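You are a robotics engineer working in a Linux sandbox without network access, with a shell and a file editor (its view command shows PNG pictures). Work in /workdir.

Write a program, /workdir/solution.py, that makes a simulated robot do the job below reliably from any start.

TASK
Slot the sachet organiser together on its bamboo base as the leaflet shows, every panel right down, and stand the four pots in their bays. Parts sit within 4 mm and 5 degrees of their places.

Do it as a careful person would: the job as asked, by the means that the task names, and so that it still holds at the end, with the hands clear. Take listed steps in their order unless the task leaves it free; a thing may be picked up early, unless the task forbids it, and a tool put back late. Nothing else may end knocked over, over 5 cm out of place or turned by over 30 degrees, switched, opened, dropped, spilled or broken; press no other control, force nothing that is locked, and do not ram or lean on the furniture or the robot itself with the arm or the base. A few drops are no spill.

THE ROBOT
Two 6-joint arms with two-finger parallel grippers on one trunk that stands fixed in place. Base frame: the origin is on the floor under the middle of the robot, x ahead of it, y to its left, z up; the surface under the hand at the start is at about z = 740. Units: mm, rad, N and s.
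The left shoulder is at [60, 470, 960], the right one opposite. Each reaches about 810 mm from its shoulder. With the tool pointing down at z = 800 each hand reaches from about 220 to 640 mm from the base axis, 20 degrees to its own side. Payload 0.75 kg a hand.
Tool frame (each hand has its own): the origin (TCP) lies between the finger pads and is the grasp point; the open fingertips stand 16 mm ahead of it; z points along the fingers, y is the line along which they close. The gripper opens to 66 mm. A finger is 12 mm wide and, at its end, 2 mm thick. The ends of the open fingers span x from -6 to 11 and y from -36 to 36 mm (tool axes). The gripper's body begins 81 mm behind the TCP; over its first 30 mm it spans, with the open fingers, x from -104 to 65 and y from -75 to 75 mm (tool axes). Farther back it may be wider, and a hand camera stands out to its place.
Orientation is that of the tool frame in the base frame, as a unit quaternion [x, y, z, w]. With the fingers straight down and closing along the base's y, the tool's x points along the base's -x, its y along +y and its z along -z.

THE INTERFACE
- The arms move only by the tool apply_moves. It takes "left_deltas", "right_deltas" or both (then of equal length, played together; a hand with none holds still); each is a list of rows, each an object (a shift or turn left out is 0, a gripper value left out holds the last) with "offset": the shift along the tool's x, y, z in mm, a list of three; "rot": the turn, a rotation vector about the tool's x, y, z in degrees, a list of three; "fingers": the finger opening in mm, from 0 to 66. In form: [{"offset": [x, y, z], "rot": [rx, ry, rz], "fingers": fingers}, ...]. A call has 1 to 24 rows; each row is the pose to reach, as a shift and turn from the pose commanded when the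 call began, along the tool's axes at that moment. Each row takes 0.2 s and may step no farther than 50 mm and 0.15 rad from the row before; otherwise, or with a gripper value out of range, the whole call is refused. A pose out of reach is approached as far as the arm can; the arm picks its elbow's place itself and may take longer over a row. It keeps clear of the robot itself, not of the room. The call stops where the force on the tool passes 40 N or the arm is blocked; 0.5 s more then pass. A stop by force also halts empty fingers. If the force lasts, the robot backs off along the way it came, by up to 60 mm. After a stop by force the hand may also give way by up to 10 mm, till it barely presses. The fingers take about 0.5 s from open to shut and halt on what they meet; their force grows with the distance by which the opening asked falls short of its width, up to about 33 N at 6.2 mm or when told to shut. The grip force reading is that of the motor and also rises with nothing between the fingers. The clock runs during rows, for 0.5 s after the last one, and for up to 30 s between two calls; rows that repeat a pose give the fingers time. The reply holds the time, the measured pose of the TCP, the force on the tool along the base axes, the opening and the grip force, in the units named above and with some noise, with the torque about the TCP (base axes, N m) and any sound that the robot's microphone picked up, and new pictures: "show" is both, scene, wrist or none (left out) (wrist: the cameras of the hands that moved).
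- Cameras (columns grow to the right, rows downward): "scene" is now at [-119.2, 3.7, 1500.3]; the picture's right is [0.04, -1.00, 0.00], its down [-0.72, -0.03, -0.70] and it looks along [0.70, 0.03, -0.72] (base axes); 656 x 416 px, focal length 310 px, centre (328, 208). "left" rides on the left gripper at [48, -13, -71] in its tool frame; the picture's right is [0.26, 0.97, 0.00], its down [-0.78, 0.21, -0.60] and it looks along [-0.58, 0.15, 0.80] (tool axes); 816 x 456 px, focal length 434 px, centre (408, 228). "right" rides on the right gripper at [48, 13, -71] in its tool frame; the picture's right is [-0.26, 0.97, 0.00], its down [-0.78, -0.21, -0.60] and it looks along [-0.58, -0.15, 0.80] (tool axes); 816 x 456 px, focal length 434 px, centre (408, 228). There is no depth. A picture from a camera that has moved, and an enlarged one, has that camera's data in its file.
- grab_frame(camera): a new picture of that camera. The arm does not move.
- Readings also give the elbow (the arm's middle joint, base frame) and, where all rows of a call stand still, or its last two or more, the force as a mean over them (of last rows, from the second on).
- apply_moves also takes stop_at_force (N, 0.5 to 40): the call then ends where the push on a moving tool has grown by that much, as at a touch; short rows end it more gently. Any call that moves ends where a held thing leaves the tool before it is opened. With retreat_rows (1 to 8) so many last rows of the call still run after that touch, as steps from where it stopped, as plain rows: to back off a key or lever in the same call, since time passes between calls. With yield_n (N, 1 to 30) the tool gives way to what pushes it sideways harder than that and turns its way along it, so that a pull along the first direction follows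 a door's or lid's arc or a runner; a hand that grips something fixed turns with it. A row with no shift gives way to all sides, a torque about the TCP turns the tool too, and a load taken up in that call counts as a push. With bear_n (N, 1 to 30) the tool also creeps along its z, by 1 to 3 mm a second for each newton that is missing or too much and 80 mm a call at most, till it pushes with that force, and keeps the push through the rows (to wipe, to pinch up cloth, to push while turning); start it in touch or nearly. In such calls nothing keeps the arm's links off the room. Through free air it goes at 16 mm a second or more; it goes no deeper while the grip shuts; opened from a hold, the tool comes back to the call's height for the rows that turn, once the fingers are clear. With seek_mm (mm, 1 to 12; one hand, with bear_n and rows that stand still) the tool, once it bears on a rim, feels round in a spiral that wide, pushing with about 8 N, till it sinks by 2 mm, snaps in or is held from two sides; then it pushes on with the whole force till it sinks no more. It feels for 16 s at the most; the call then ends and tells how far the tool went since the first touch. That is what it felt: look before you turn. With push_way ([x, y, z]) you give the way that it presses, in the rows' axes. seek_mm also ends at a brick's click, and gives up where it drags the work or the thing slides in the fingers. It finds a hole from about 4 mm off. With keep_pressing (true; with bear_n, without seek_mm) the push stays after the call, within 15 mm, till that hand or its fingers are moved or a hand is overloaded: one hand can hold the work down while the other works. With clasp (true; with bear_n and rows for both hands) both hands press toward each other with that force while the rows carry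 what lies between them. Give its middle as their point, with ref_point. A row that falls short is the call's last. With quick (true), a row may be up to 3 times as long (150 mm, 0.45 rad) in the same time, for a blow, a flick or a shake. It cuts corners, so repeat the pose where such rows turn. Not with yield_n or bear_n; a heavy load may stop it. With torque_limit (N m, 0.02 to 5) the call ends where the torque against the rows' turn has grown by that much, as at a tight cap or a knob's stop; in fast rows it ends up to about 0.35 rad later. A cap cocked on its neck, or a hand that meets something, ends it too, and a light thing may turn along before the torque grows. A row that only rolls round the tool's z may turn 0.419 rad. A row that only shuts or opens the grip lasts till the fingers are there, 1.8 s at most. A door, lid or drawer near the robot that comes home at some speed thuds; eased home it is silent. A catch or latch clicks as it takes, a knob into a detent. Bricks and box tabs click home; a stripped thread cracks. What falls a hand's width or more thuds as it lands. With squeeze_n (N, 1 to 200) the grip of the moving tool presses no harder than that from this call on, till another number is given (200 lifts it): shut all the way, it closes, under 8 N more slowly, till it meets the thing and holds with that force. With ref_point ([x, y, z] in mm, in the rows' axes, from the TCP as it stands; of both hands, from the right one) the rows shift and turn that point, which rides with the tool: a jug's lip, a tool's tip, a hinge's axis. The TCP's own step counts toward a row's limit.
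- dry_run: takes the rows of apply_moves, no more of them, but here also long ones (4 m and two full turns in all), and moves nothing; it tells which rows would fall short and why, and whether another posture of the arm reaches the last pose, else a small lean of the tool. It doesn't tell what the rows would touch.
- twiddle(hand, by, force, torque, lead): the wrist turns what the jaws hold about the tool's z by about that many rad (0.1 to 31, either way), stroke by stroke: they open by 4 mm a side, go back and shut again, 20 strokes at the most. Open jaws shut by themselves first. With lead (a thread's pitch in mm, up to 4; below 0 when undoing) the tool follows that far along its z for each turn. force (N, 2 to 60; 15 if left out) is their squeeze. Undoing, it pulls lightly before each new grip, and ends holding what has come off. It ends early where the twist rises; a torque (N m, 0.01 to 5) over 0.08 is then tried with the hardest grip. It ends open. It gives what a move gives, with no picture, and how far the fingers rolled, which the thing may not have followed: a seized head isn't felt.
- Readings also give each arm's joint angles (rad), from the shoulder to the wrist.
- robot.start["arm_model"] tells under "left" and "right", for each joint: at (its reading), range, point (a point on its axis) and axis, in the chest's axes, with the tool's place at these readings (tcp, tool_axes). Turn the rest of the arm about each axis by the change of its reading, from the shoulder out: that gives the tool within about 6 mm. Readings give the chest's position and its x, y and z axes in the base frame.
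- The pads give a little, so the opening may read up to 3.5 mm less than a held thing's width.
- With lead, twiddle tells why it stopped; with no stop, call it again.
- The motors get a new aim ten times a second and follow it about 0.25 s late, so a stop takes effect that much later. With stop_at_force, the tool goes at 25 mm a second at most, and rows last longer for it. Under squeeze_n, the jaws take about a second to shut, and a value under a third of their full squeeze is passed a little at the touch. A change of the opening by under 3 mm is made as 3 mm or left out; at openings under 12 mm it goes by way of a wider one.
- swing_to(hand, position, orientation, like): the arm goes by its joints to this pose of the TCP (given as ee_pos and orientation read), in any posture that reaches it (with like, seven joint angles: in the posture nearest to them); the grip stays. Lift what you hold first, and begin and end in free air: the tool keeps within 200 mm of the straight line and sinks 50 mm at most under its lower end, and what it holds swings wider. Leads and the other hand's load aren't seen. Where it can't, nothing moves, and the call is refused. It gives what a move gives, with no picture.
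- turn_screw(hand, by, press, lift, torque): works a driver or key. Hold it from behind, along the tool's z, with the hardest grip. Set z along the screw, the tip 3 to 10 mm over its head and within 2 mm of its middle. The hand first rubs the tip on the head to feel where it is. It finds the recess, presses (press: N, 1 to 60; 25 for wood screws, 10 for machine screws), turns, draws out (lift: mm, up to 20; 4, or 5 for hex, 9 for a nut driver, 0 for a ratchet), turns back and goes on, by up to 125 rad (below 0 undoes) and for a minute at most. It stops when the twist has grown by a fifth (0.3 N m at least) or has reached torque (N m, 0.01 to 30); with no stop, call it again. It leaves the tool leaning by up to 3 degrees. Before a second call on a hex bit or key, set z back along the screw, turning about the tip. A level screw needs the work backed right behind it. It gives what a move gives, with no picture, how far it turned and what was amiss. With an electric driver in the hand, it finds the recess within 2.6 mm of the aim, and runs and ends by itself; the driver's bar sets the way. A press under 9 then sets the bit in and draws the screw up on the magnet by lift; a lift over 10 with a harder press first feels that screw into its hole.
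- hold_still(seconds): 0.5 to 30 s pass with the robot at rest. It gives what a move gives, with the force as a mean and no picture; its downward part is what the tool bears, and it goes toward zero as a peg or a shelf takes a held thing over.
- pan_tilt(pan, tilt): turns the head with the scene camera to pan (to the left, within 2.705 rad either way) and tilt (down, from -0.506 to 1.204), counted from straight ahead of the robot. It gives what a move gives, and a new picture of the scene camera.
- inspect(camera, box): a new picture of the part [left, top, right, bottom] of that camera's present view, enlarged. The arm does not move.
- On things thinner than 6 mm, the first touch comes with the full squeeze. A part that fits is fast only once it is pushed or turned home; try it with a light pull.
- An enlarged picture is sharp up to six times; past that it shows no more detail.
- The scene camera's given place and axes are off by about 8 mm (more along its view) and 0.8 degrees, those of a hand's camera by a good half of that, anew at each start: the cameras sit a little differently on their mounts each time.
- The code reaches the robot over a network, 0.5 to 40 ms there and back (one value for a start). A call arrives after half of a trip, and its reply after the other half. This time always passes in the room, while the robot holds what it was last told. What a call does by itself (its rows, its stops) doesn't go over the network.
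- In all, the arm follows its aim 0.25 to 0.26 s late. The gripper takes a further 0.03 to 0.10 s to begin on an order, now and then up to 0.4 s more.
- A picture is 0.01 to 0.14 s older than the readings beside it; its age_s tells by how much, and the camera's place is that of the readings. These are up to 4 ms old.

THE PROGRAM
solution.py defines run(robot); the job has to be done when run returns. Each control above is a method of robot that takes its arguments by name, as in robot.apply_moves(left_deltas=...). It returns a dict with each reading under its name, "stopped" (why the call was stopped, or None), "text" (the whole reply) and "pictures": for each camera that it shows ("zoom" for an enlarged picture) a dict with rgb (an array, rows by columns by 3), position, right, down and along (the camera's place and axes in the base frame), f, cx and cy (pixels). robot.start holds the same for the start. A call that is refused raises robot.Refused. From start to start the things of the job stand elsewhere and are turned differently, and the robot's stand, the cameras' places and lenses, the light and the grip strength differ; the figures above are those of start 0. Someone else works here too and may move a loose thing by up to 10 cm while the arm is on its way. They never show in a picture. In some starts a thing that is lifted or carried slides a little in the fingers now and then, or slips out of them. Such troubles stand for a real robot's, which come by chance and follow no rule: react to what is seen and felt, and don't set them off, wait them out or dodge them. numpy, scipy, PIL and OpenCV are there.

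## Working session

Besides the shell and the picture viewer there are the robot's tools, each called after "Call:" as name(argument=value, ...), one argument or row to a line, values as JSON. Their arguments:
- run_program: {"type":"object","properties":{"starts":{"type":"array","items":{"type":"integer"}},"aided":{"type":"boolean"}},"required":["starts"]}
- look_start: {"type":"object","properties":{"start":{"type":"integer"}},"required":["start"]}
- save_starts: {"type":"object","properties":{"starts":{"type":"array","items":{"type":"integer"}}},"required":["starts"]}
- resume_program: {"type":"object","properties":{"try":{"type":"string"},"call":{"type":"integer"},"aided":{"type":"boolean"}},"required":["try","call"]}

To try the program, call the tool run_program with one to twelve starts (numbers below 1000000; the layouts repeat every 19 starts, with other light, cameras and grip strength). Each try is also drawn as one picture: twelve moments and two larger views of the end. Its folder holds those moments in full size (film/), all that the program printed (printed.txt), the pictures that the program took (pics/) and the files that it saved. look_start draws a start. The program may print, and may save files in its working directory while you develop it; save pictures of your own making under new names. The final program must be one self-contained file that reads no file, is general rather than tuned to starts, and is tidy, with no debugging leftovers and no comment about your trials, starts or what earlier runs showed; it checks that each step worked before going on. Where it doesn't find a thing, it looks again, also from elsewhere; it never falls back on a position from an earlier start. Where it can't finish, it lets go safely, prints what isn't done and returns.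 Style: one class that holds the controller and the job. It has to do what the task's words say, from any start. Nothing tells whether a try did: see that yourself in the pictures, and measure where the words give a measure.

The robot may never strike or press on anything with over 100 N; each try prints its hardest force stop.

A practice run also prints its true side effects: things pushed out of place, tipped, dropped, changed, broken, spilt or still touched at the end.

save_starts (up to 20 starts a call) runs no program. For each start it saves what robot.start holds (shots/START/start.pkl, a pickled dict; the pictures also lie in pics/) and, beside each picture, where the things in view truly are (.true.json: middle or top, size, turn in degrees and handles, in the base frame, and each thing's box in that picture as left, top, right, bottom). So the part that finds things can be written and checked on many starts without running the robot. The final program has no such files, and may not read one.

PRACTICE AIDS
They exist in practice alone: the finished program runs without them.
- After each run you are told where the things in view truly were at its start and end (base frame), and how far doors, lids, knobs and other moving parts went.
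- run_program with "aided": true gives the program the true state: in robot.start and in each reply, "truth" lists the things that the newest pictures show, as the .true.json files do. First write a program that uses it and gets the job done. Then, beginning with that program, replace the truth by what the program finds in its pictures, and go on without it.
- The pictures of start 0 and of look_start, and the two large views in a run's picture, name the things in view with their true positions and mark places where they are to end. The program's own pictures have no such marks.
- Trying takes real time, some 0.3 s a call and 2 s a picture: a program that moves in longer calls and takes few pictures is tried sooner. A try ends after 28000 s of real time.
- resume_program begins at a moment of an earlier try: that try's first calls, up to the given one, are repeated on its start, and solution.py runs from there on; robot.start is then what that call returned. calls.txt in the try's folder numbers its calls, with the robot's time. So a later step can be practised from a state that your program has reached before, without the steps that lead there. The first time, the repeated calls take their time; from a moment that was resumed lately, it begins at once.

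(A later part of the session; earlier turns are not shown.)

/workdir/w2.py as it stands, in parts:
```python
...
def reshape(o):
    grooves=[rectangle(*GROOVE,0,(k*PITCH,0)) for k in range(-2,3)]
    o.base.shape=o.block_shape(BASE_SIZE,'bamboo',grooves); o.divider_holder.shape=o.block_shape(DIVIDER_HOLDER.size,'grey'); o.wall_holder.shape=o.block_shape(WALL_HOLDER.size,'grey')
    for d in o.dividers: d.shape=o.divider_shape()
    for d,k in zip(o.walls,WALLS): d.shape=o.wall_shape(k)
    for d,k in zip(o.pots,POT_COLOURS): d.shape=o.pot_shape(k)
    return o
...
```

Call:
run_program(
  starts=[1000,1001,1002,1003,1004,1005,1006,1007,1008,1009],
)

```text
start 1000: the program ran to its end; ended at 803 s after 555 calls; force stops 0; side effects: none; picture: runs/029_start1000/film.png
truly, at the start (base frame, mm): organiser base middle [528.0, 47.0, 749.0], turned -78.0 degrees; organiser divider middle [541.0, 407.0, 800.0], turned -108.0 degrees; organiser divider middle [529.0, 371.0, 800.0], turned -108.0 degrees; organiser divider middle [517.0, 335.0, 800.0], turned -108.0 degrees; organiser divider middle [505.0, 299.0, 800.0], turned -108.0 degrees; organiser divider middle [493.0, 263.0, 800.0], turned -108.0 degrees; notched organiser wall middle [485.0, -155.0, 767.0], turned 0.0 degrees; low organiser wall middle [485.0, -235.0, 778.0], turned 0.0 degrees; tall organiser wall middle [485.0, -195.0, 790.0], turned 0.0 degrees; yellow sugar pot middle [498.0, -317.0, 799.0], turned 19.0 degrees; green tea pot middle [349.0, 191.0, 799.0], turned -43.0 degrees; blue coffee pot middle [360.0, -317.0, 799.0], turned 158.0 degrees; red straw pot middle [341.0, -1.0, 799.0], turned -110.0 degrees; wall holder middle [485.0, -195.0, 748.0],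 turned -90.0 degrees; divider holder middle [517.0, 335.0, 749.0], turned -108.0 degrees
truly, at the end (base frame, mm): organiser base middle [400.0, 62.0, 749.0], turned -106.0 degrees; organiser divider middle [366.0, -57.0, 800.0], turned -106.0 degrees; organiser divider middle [383.0, 3.0, 800.0], turned -106.0 degrees; organiser divider middle [400.0, 62.0, 800.0], turned -106.0 degrees; organiser divider middle [416.0, 122.0, 800.0], turned -106.0 degrees; organiser divider middle [433.0, 182.0, 800.0], turned -106.0 degrees; notched organiser wall middle [340.0, 79.0, 781.0], turned 74.0 degrees; low organiser wall middle [399.0, 62.0, 792.0], turned 74.0 degrees; tall organiser wall middle [459.0, 46.0, 804.0], turned 74.0 degrees; yellow sugar pot middle [454.0, 144.0, 817.0], turned -15.0 degrees; green tea pot middle [439.0, 84.0, 817.0], turned -105.0 degrees; blue coffee pot middle [423.0, 25.0, 817.0], turned -106.0 degrees; red straw pot middle [406.0, -35.0, 817.0], turned -105.0 degrees
The organiser is together and the pots stand in their bays.

start 1001: the program ran to its end; ended at 769 s after 514 calls; force stops 0; side effects: none; picture: runs/029_start1001/film.png
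truly, at the start (base frame, mm): organiser base middle [550.0, 170.0, 749.0], turned -84.0 degrees; organiser divider middle [548.0, 523.0, 800.0], turned -84.0 degrees; organiser divider middle [552.0, 485.0, 800.0], turned -84.0 degrees; organiser divider middle [556.0, 447.0, 800.0], turned -84.0 degrees; organiser divider middle [559.0, 409.0, 800.0], turned -84.0 degrees; organiser divider middle [563.0, 371.0, 800.0], turned -84.0 degrees; notched organiser wall middle [503.0, -78.0, 767.0], turned -6.0 degrees; low organiser wall middle [495.0, -158.0, 778.0], turned -6.0 degrees; tall organiser wall middle [499.0, -118.0, 790.0], turned -6.0 degrees; yellow sugar pot middle [615.0, -284.0, 799.0], turned -27.0 degrees; green tea pot middle [360.0, 293.0, 799.0], turned 16.0 degrees; blue coffee pot middle [425.0, -260.0, 799.0], turned 121.0 degrees; red straw pot middle [397.0, 125.0, 799.0], turned -123.0 degrees; wall holder middle [499.0, -118.0, 748.0], turned -96.0 degrees; divider holder middle [556.0, 447.0, 749.0], turned -84.0 degrees
truly, at the end (base frame, mm): organiser base middle [377.0, 130.0, 749.0], turned -91.0 degrees; organiser divider middle [374.0, 6.0, 800.0], turned -91.0 degrees; organiser divider middle [375.0, 68.0, 800.0], turned -91.0 degrees; organiser divider middle [377.0, 130.0, 800.0], turned -91.0 degrees; organiser divider middle [378.0, 192.0, 800.0], turned -91.0 degrees; organiser divider middle [380.0, 254.0, 800.0], turned -91.0 degrees; notched organiser wall middle [315.0, 131.0, 781.0], turned 89.0 degrees; low organiser wall middle [377.0, 130.0, 792.0], turned 89.0 degrees; tall organiser wall middle [439.0, 129.0, 804.0], turned 89.0 degrees; yellow sugar pot middle [412.0, 222.0, 817.0], turned -1.0 degrees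; green tea pot middle [409.0, 160.0, 817.0], turned -91.0 degrees; blue coffee pot middle [408.0, 100.0, 817.0], turned -91.0 degrees; red straw pot middle [407.0, 36.0, 817.0], turned 180.0 degrees
The organiser is together and the pots stand in their bays.

start 1002: the program ran to its end; ended at 808 s after 537 calls; force stops 0; side effects: none; picture: runs/029_start1002/film.png
truly, at the start (base frame, mm): organiser base middle [455.0, 150.0, 749.0], turned -90.0 degrees; organiser divider middle [440.0, 539.0, 800.0], turned -106.0 degrees; organiser divider middle [429.0, 503.0, 800.0], turned -106.0 degrees; organiser divider middle [418.0, 466.0, 800.0], turned -106.0 degrees; organiser divider middle [407.0, 430.0, 800.0], turned -106.0 degrees; organiser divider middle [397.0, 393.0, 800.0], turned -106.0 degrees; notched organiser wall middle [434.0, -70.0, 767.0], turned 3.0 degrees; low organiser wall middle [439.0, -150.0, 778.0], turned 3.0 degrees; tall organiser wall middle [436.0, -110.0, 790.0], turned 3.0 degrees; yellow sugar pot middle [560.0, -227.0, 799.0], turned 7.0 degrees; green tea pot middle [321.0, 205.0, 799.0], turned -165.0 degrees; blue coffee pot middle [463.0, -267.0, 799.0], turned -179.0 degrees; red straw pot middle [299.0, 60.0, 799.0], turned 52.0 degrees; wall holder middle [436.0, -110.0, 748.0], turned -87.0 degrees; divider holder middle [418.0, 466.0, 749.0], turned -106.0 degrees; leaflet middle [767.0, 173.0, 873.0], turned -97.0 degrees
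truly, at the end (base frame, mm): organiser base middle [325.0, 120.0, 749.0], turned -89.0 degrees; organiser divider middle [328.0, -4.0, 800.0], turned -89.0 degrees; organiser divider middle [327.0, 58.0, 800.0], turned -89.0 degrees; organiser divider middle [326.0, 120.0, 800.0], turned -89.0 degrees; organiser divider middle [325.0, 182.0, 800.0], turned -89.0 degrees; organiser divider middle [324.0, 244.0, 800.0], turned -89.0 degrees; notched organiser wall middle [264.0, 119.0, 781.0], turned 91.0 degrees; low organiser wall middle [326.0, 120.0, 792.0], turned 91.0 degrees; tall organiser wall middle [388.0, 121.0, 804.0], turned 91.0 degrees; yellow sugar pot middle [357.0, 213.0, 817.0], turned 91.0 degrees; green tea pot middle [358.0, 150.0, 817.0], turned -179.0 degrees; blue coffee pot middle [358.0, 89.0, 817.0], turned -179.0 degrees; red straw pot middle [359.0, 26.0, 817.0], turned 1.0 degrees; divider holder middle [418.0, 466.0, 749.0], turned -106.0 degrees
The organiser is together and the pots stand in their bays.

start 1003: the program ran to its end; ended at 798 s after 554 calls; force stops 0; side effects: none; picture: runs/029_start1003/film.png
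truly, at the start (base frame, mm): organiser base middle [555.0, 50.0, 749.0], turned -90.0 degrees; organiser divider middle [612.0, 404.0, 800.0], turned -107.0 degrees; organiser divider middle [601.0, 367.0, 800.0], turned -107.0 degrees; organiser divider middle [590.0, 331.0, 800.0], turned -107.0 degrees; organiser divider middle [579.0, 295.0, 800.0], turned -107.0 degrees; organiser divider middle [567.0, 258.0, 800.0], turned -107.0 degrees; notched organiser wall middle [521.0, -157.0, 767.0], turned 3.0 degrees; low organiser wall middle [526.0, -236.0, 778.0], turned 3.0 degrees; tall organiser wall middle [524.0, -196.0, 790.0], turned 3.0 degrees; yellow sugar pot middle [642.0, -400.0, 799.0], turned 104.0 degrees; green tea pot middle [409.0, 136.0, 799.0], turned -88.0 degrees; blue coffee pot middle [497.0, -405.0, 799.0], turned 169.0 degrees; red straw pot middle [416.0, 45.0, 799.0], turned 121.0 degrees; wall holder middle [524.0, -196.0, 748.0], turned -87.0 degrees; divider holder middle [590.0, 331.0, 749.0], turned -107.0 degrees
truly, at the end (base frame, mm): organiser base middle [428.0, 55.0, 749.0], turned -94.0 degrees; organiser divider middle [418.0, -68.0, 800.0], turned -94.0 degrees; organiser divider middle [423.0, -6.0, 800.0], turned -94.0 degrees; organiser divider middle [428.0, 55.0, 800.0], turned -94.0 degrees; organiser divider middle [432.0, 117.0, 800.0], turned -94.0 degrees; organiser divider middle [437.0, 179.0, 800.0], turned -94.0 degrees; notched organiser wall middle [366.0, 60.0, 781.0], turned 86.0 degrees; low organiser wall middle [427.0, 56.0, 793.0], turned 86.0 degrees; tall organiser wall middle [489.0, 51.0, 804.0], turned 86.0 degrees; yellow sugar pot middle [466.0, 145.0, 817.0], turned 86.0 degrees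; green tea pot middle [460.0, 83.0, 817.0], turned -94.0 degrees; blue coffee pot middle [456.0, 23.0, 817.0], turned -94.0 degrees; red straw pot middle [451.0, -38.0, 817.0], turned 176.0 degrees
The organiser is together and the pots stand in their bays.

start 1004: the program ran to its end; ended at 846 s after 561 calls; force stops 0; side effects: none; picture: runs/029_start1004/film.png
truly, at the start (base frame, mm): organiser base middle [487.0, 125.0, 749.0], turned -99.0 degrees; organiser divider middle [459.0, 510.0, 800.0], turned -88.0 degrees; organiser divider middle [460.0, 472.0, 800.0], turned -88.0 degrees; organiser divider middle [461.0, 434.0, 800.0], turned -88.0 degrees; organiser divider middle [463.0, 397.0, 800.0], turned -88.0 degrees; organiser divider middle [464.0, 359.0, 800.0], turned -88.0 degrees; notched organiser wall middle [491.0, -96.0, 767.0], turned -4.0 degrees; low organiser wall middle [486.0, -176.0, 778.0], turned -4.0 degrees; tall organiser wall middle [489.0, -136.0, 790.0], turned -4.0 degrees; yellow sugar pot middle [461.0, -300.0, 799.0], turned 114.0 degrees; green tea pot middle [318.0, 274.0, 799.0], turned 127.0 degrees; blue coffee pot middle [327.0, -292.0, 799.0], turned -8.0 degrees; red straw pot middle [304.0, 121.0, 799.0], turned -49.0 degrees; wall holder middle [489.0, -136.0, 748.0], turned -94.0 degrees; divider holder middle [461.0, 434.0, 749.0], turned -88.0 degrees; leaflet middle [749.0, 173.0, 873.0], turned -83.0 degrees
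truly, at the end (base frame, mm): organiser base middle [326.0, 106.0, 749.0], turned -90.0 degrees; organiser divider middle [325.0, -19.0, 800.0], turned -90.0 degrees; organiser divider middle [325.0, 44.0, 800.0], turned -90.0 degrees; organiser divider middle [325.0, 106.0, 800.0], turned -90.0 degrees; organiser divider middle [326.0, 168.0, 800.0], turned -90.0 degrees; organiser divider middle [326.0, 230.0, 800.0], turned -90.0 degrees; notched organiser wall middle [263.0, 106.0, 781.0], turned 90.0 degrees; low organiser wall middle [325.0, 106.0, 792.0], turned 90.0 degrees; tall organiser wall middle [387.0, 105.0, 804.0], turned 90.0 degrees; yellow sugar pot middle [357.0, 197.0, 817.0], turned 90.0 degrees; green tea pot middle [358.0, 136.0, 817.0], turned 90.0 degrees; blue coffee pot middle [356.0, 76.0, 817.0], turned -180.0 degrees; red straw pot middle [355.0, 11.0, 817.0], turned -90.0 degrees; divider holder middle [461.0, 434.0, 749.0], turned -88.0 degrees
Mishap: the right arm was stopped: stopped in row 8 (right hand): the held thing left the tool; the commanded pose is now the measured one.
The organiser is together and the pots stand in their bays.

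start 1005: the program ran to its end; ended at 862 s after 562 calls; force stops 0; side effects: none; picture: runs/029_start1005/film.png
truly, at the start (base frame, mm): organiser base middle [530.0, 102.0, 749.0], turned -85.0 degrees; organiser divider middle [497.0, 476.0, 800.0], turned -107.0 degrees; organiser divider middle [486.0, 440.0, 800.0], turned -107.0 degrees; organiser divider middle [474.0, 404.0, 800.0], turned -107.0 degrees; organiser divider middle [463.0, 367.0, 800.0], turned -107.0 degrees; organiser divider middle [452.0, 331.0, 800.0], turned -107.0 degrees; notched organiser wall middle [485.0, -105.0, 767.0], turned 0.0 degrees; low organiser wall middle [485.0, -185.0, 778.0], turned 0.0 degrees; tall organiser wall middle [485.0, -145.0, 790.0], turned 0.0 degrees; yellow sugar pot middle [621.0, -279.0, 799.0], turned -42.0 degrees; green tea pot middle [351.0, 121.0, 799.0], turned -70.0 degrees; blue coffee pot middle [405.0, -362.0, 799.0], turned -116.0 degrees; red straw pot middle [383.0, -19.0, 799.0], turned 100.0 degrees; wall holder middle [485.0, -145.0, 748.0], turned -90.0 degrees; divider holder middle [474.0, 404.0, 749.0], turned -107.0 degrees
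truly, at the end (base frame, mm): organiser base middle [377.0, 91.0, 749.0], turned -93.0 degrees; organiser divider middle [371.0, -33.0, 800.0], turned -93.0 degrees; organiser divider middle [373.0, 29.0, 800.0], turned -93.0 degrees; organiser divider middle [376.0, 91.0, 800.0], turned -93.0 degrees; organiser divider middle [379.0, 153.0, 800.0], turned -93.0 degrees; organiser divider middle [382.0, 215.0, 800.0], turned -92.0 degrees; notched organiser wall middle [314.0, 93.0, 781.0], turned 87.0 degrees; low organiser wall middle [376.0, 90.0, 792.0], turned 87.0 degrees; tall organiser wall middle [439.0, 88.0, 804.0], turned 87.0 degrees; yellow sugar pot middle [412.0, 181.0, 817.0], turned -93.0 degrees; green tea pot middle [410.0, 119.0, 817.0], turned -92.0 degrees; blue coffee pot middle [407.0, 60.0, 817.0], turned 177.0 degrees; red straw pot middle [404.0, -2.0, 817.0], turned -93.0 degrees; divider holder middle [474.0, 404.0, 749.0], turned -107.0 degrees
Mishap: the right arm was stopped: stopped in row 7 (right hand): the held thing left the tool; the commanded pose is now the measured one.
The organiser is together and the pots stand in their bays.

start 1006: the program ran to its end; ended at 789 s after 532 calls; force stops 0; side effects: none; picture: runs/029_start1006/film.png
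truly, at the start (base frame, mm): organiser base middle [484.0, 130.0, 749.0], turned -89.0 degrees; organiser divider middle [518.0, 490.0, 800.0], turned -114.0 degrees; organiser divider middle [503.0, 455.0, 800.0], turned -114.0 degrees; organiser divider middle [488.0, 420.0, 800.0], turned -114.0 degrees; organiser divider middle [472.0, 386.0, 800.0], turned -114.0 degrees; organiser divider middle [457.0, 351.0, 800.0], turned -114.0 degrees; notched organiser wall middle [406.0, -136.0, 767.0], turned 2.0 degrees; low organiser wall middle [409.0, -216.0, 778.0], turned 2.0 degrees; tall organiser wall middle [407.0, -176.0, 790.0], turned 2.0 degrees; yellow sugar pot middle [549.0, -350.0, 799.0], turned -97.0 degrees; green tea pot middle [345.0, 200.0, 799.0], turned -6.0 degrees; blue coffee pot middle [446.0, -346.0, 799.0], turned 140.0 degrees; red straw pot middle [307.0, -4.0, 799.0], turned -72.0 degrees; wall holder middle [407.0, -176.0, 748.0], turned -88.0 degrees; divider holder middle [488.0, 420.0, 749.0], turned -114.0 degrees; leaflet middle [761.0, 186.0, 873.0], turned -87.0 degrees
truly, at the end (base frame, mm): organiser base middle [326.0, 76.0, 749.0], turned -94.0 degrees; organiser divider middle [316.0, -48.0, 800.0], turned -94.0 degrees; organiser divider middle [321.0, 14.0, 800.0], turned -94.0 degrees; organiser divider middle [325.0, 76.0, 800.0], turned -94.0 degrees; organiser divider middle [329.0, 138.0, 800.0], turned -94.0 degrees; organiser divider middle [334.0, 199.0, 800.0], turned -94.0 degrees; notched organiser wall middle [263.0, 81.0, 781.0], turned 86.0 degrees; low organiser wall middle [325.0, 76.0, 792.0], turned 86.0 degrees; tall organiser wall middle [387.0, 71.0, 804.0], turned 86.0 degrees; yellow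 sugar pot middle [363.0, 167.0, 817.0], turned -94.0 degrees; green tea pot middle [359.0, 104.0, 817.0], turned -94.0 degrees; blue coffee pot middle [354.0, 44.0, 817.0], turned 176.0 degrees; red straw pot middle [350.0, -19.0, 817.0], turned -94.0 degrees; divider holder middle [488.0, 420.0, 749.0], turned -114.0 degrees
The organiser is together and the pots stand in their bays.

start 1007: the program ran to its end; ended at 798 s after 542 calls; force stops 0; side effects: none; picture: runs/029_start1007/film.png
truly, at the start (base frame, mm): organiser base middle [453.0, 147.0, 749.0], turned -83.0 degrees; organiser divider middle [483.0, 497.0, 800.0], turned -86.0 degrees; organiser divider middle [485.0, 459.0, 800.0], turned -86.0 degrees; organiser divider middle [487.0, 421.0, 800.0], turned -86.0 degrees; organiser divider middle [490.0, 383.0, 800.0], turned -86.0 degrees; organiser divider middle [492.0, 345.0, 800.0], turned -86.0 degrees; notched organiser wall middle [435.0, -105.0, 767.0], turned 0.0 degrees; low organiser wall middle [435.0, -185.0, 778.0], turned 0.0 degrees; tall organiser wall middle [435.0, -145.0, 790.0], turned 0.0 degrees; yellow sugar pot middle [476.0, -358.0, 799.0], turned 63.0 degrees; green tea pot middle [301.0, 203.0, 799.0], turned -95.0 degrees; blue coffee pot middle [368.0, -274.0, 799.0], turned 91.0 degrees; red straw pot middle [298.0, -32.0, 799.0], turned -17.0 degrees; wall holder middle [435.0, -145.0, 748.0], turned -90.0 degrees; divider holder middle [487.0, 421.0, 749.0], turned -86.0 degrees; leaflet middle [727.0, 16.0, 873.0], turned -93.0 degrees
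truly, at the end (base frame, mm): organiser base middle [331.0, 98.0, 749.0], turned -91.0 degrees; organiser divider middle [329.0, -26.0, 800.0], turned -91.0 degrees; organiser divider middle [330.0, 36.0, 800.0], turned -91.0 degrees; organiser divider middle [331.0, 98.0, 800.0], turned -91.0 degrees; organiser divider middle [332.0, 160.0, 800.0], turned -91.0 degrees; organiser divider middle [333.0, 222.0, 800.0], turned -91.0 degrees; notched organiser wall middle [269.0, 98.0, 781.0], turned -91.0 degrees; low organiser wall middle [331.0, 97.0, 793.0], turned 89.0 degrees; tall organiser wall middle [393.0, 97.0, 804.0], turned 89.0 degrees; yellow sugar pot middle [364.0, 190.0, 817.0], turned 179.0 degrees; green tea pot middle [363.0, 128.0, 817.0], turned 180.0 degrees; blue coffee pot middle [362.0, 68.0, 817.0], turned 180.0 degrees; red straw pot middle [361.0, 4.0, 817.0], turned -90.0 degrees; divider holder middle [487.0, 421.0, 749.0], turned -86.0 degrees
The organiser is together and the pots stand in their bays.

start 1008: the program ran to its end; ended at 800 s after 538 calls; force stops 0; side effects: none; picture: runs/029_start1008/film.png
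truly, at the start (base frame, mm): organiser base middle [477.0, 36.0, 749.0], turned -89.0 degrees; organiser divider middle [552.0, 411.0, 800.0], turned -124.0 degrees; organiser divider middle [531.0, 379.0, 800.0], turned -124.0 degrees; organiser divider middle [510.0, 347.0, 800.0], turned -124.0 degrees; organiser divider middle [489.0, 316.0, 800.0], turned -124.0 degrees; organiser divider middle [467.0, 284.0, 800.0], turned -124.0 degrees; notched organiser wall middle [508.0, -197.0, 767.0], turned -19.0 degrees; low organiser wall middle [483.0, -273.0, 778.0], turned -19.0 degrees; tall organiser wall middle [495.0, -235.0, 790.0], turned -19.0 degrees; yellow sugar pot middle [572.0, -436.0, 799.0], turned 94.0 degrees; green tea pot middle [335.0, 173.0, 799.0], turned 0.0 degrees; blue coffee pot middle [468.0, -470.0, 799.0], turned 48.0 degrees; red straw pot middle [334.0, 8.0, 799.0], turned 128.0 degrees; wall holder middle [495.0, -235.0, 748.0], turned -109.0 degrees; divider holder middle [510.0, 347.0, 749.0], turned -124.0 degrees
truly, at the end (base frame, mm): organiser base middle [412.0, 52.0, 749.0], turned -109.0 degrees; organiser divider middle [371.0, -65.0, 800.0], turned -109.0 degrees; organiser divider middle [391.0, -6.0, 800.0], turned -109.0 degrees; organiser divider middle [412.0, 52.0, 800.0], turned -109.0 degrees; organiser divider middle [432.0, 111.0, 800.0], turned -109.0 degrees; organiser divider middle [453.0, 169.0, 800.0], turned -109.0 degrees; notched organiser wall middle [353.0, 73.0, 781.0], turned 71.0 degrees; low organiser wall middle [412.0, 53.0, 792.0], turned 71.0 degrees; tall organiser wall middle [471.0, 32.0, 804.0], turned 71.0 degrees; yellow sugar pot middle [471.0, 130.0, 817.0], turned 71.0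 degrees; green tea pot middle [451.0, 70.0, 817.0], turned -109.0 degrees; blue coffee pot middle [431.0, 14.0, 817.0], turned 71.0 degrees; red straw pot middle [411.0, -46.0, 817.0], turned 161.0 degrees
The organiser is together and the pots stand in their bays.

start 1009: the program ran to its end; ended at 868 s after 575 calls; force stops 0; side effects: none; picture: runs/029_start1009/film.png
truly, at the start (base frame, mm): organiser base middle [521.0, 94.0, 749.0], turned -78.0 degrees; organiser divider middle [409.0, 495.0, 800.0], turned -77.0 degrees; organiser divider middle [418.0, 458.0, 800.0], turned -77.0 degrees; organiser divider middle [426.0, 421.0, 800.0], turned -77.0 degrees; organiser divider middle [435.0, 384.0, 800.0], turned -77.0 degrees; organiser divider middle [444.0, 347.0, 800.0], turned -77.0 degrees; notched organiser wall middle [555.0, -124.0, 767.0], turned 2.0 degrees; low organiser wall middle [558.0, -204.0, 778.0], turned 2.0 degrees; tall organiser wall middle [557.0, -164.0, 790.0], turned 2.0 degrees; yellow sugar pot middle [546.0, -308.0, 799.0], turned 74.0 degrees; green tea pot middle [333.0, 192.0, 799.0], turned -98.0 degrees; blue coffee pot middle [410.0, -377.0, 799.0], turned -151.0 degrees; red straw pot middle [347.0, 98.0, 799.0], turned -63.0 degrees; divider holder middle [426.0, 421.0, 749.0], turned -77.0 degrees; wall holder middle [557.0, -164.0, 748.0], turned -88.0 degrees
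truly, at the end (base frame, mm): organiser base middle [398.0, 85.0, 749.0], turned -101.0 degrees; organiser divider middle [373.0, -36.0, 800.0], turned -101.0 degrees; organiser divider middle [385.0, 25.0, 800.0], turned -101.0 degrees; organiser divider middle [397.0, 86.0, 800.0], turned -101.0 degrees; organiser divider middle [410.0, 146.0, 800.0], turned -101.0 degrees; organiser divider middle [422.0, 207.0, 800.0], turned -101.0 degrees; notched organiser wall middle [336.0, 98.0, 781.0], turned 79.0 degrees; low organiser wall middle [397.0, 86.0, 792.0], turned 79.0 degrees; tall organiser wall middle [459.0, 74.0, 804.0], turned 79.0 degrees; yellow sugar pot middle [446.0, 171.0, 817.0], turned 79.0 degrees; green tea pot middle [433.0, 110.0, 817.0], turned 169.0 degrees; blue coffee pot middle [423.0, 49.0, 817.0], turned -11.0 degrees; red straw pot middle [410.0, -11.0, 817.0], turned -11.0 degrees; divider holder middle [426.0, 421.0, 749.0], turned -77.0 degrees
Mishap: the right arm was stopped: stopped in row 9 (right hand): the held thing left the tool; the commanded pose is now the measured one.
The organiser is together and the pots stand in their bays.
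```

```bash
cd /workdir; cat > meas.py <<'E'
import numpy as np,sys
# per line: start, then x y z yaw of base, 5 dividers, notched, low, tall, yellow, green, blue, red
want=[(124,0,800,0,360),(62,0,800,0,360),(0,0,800,0,360),(-62,0,800,0,360),(-124,0,800,0,360),(0,-62,781,0,180),(0,0,792.5,0,180),(0,62,804,0,180),(-93,31,817,0,90),(-31,31,817,0,90),(31,31,817,0,90),(93,31,817,0,90)]
for l in sys.stdin:
    v=np.array(l.replace(';',' ').split(),float); P=v[1:].reshape(13,4); b=P[0]; a=np.radians(b[3]); R=np.array([[np.cos(a),-np.sin(a)],[np.sin(a),np.cos(a)]])
    d=[np.linalg.norm(np.r_[(p[:2]-b[:2])@R,p[2]]-w[:3]) for p,w in zip(P[1:],want)]; t=[abs((p[3]-b[3]+w[4]/2)%w[4]-w[4]/2) for p,w in zip(P[1:],want)]
    print(int(v[0]),'worst panel %.1f mm, worst pot %.1f mm, worst turn %.0f deg, worst height %.1f'%(max(d[:8]),max(d[8:]),max(t),max(abs(p[2]-w[2]) for p,w in zip(P[1:],want))))
E
python3 meas.py <<'E'
1000 400 62 749 -106;366 -57 800 -106;383 3 800 -106;400 62 800 -106;416 122 800 -106;433 182 800 -106;340 79 781 74;399 62 792 74;459 46 804 74;454 144 817 -15;439 84 817 -105;423 25 817 -106;406 -35 817 -105
1001 377 130 749 -91;374 6 800 -91;375 68 800 -91;377 130 800 -91;378 192 800 -91;380 254 800 -91;315 131 781 89;377 130 792 89;439 129 804 89;412 222 817 -1;409 160 817 -91;408 100 817 -91;407 36 817 180
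1002 325 120 749 -89;328 -4 800 -89;327 58 800 -89;326 120 800 -89;325 182 800 -89;324 244 800 -89;264 119 781 91;326 120 792 91;388 121 804 91;357 213 817 91;358 150 817 -179;358 89 817 -179;359 26 817 1
1003 428 55 749 -94;418 -68 800 -94;423 -6 800 -94;428 55 800 -94;432 117 800 -94;437 179 800 -94;366 60 781 86;427 56 793 86;489 51 804 86;466 145 817 86;460 83 817 -94;456 23 817 -94;451 -38 817 176
1004 326 106 749 -90;325 -19 800 -90;325 44 800 -90;325 106 800 -90;326 168 800 -90;326 230 800 -90;263 106 781 90;325 106 792 90;387 105 804 90;357 197 817 90;358 136 817 90;356 76 817 -180;355 11 817 -90
1005 377 91 749 -93;371 -33 800 -93;373 29 800 -93;376 91 800 -93;379 153 800 -93;382 215 800 -92;314 93 781 87;376 90 792 87;439 88 804 87;412 181 817 -93;410 119 817 -92;407 60 817 177;404 -2 817 -93
1006 326 76 749 -94;316 -48 800 -94;321 14 800 -94;325 76 800 -94;329 138 800 -94;334 199 800 -94;263 81 781 86;325 76 792 86;387 71 804 86;363 167 817 -94;359 104 817 -94;354 44 817 176;350 -19 817 -94
1007 331 98 749 -91;329 -26 800 -91;330 36 800 -91;331 98 800 -91;332 160 800 -91;333 222 800 -91;269 98 781 -91;331 97 793 89;393 97 804 89;364 190 817 179;363 128 817 180;362 68 817 180;361 4 817 -90
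1008 412 52 749 -109;371 -65 800 -109;391 -6 800 -109;412 52 800 -109;432 111 800 -109;453 169 800 -109;353 73 781 71;412 53 792 71;471 32 804 71;471 130 817 71;451 70 817 -109;431 14 817 71;411 -46 817 161
1009 398 85 749 -101;373 -36 800 -101;385 25 800 -101;397 86 800 -101;410 146 800 -101;422 207 800 -101;336 98 781 79;397 86 792 79;459 74 804 79;446 171 817 79;433 110 817 169;423 49 817 -11;410 -11 817 -11
E
ls runs/029_start1004 runs/029_start1004/film; cat /tmp/syn_a.txt | wc -l; grep TROUBLE /tmp/syn_a.txt
```

```text
1000 worst panel 1.4 mm, worst pot 2.2 mm, worst turn 1 deg, worst height 0.5
1001 worst panel 0.9 mm, worst pot 2.4 mm, worst turn 1 deg, worst height 0.5
1002 worst panel 1.2 mm, worst pot 3.0 mm, worst turn 0 deg, worst height 0.5
1003 worst panel 1.5 mm, worst pot 2.4 mm, worst turn 0 deg, worst height 0.5
1004 worst panel 1.4 mm, worst pot 2.8 mm, worst turn 0 deg, worst height 0.5
1005 worst panel 1.7 mm, worst pot 1.8 mm, worst turn 1 deg, worst height 0.5
1006 worst panel 1.4 mm, worst pot 1.3 mm, worst turn 0 deg, worst height 0.5
1007 worst panel 1.1 mm, worst pot 1.6 mm, worst turn 1 deg, worst height 0.5
1008 worst panel 1.1 mm, worst pot 1.4 mm, worst turn 0 deg, worst height 0.5
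1009 worst panel 1.6 mm, worst pot 1.4 mm, worst turn 0 deg, worst height 0.5
runs/029_start1004:
calls.txt
film
film.png
pics
printed.txt
solution.py

runs/029_start1004/film:
00_0s.png
01_13s.png
02_51s.png
03_89s.png
04_125s.png
05_187s.png
06_289s.png
07_411s.png
08_516s.png
09_606s.png
10_752s.png
11_846s.png
50
```

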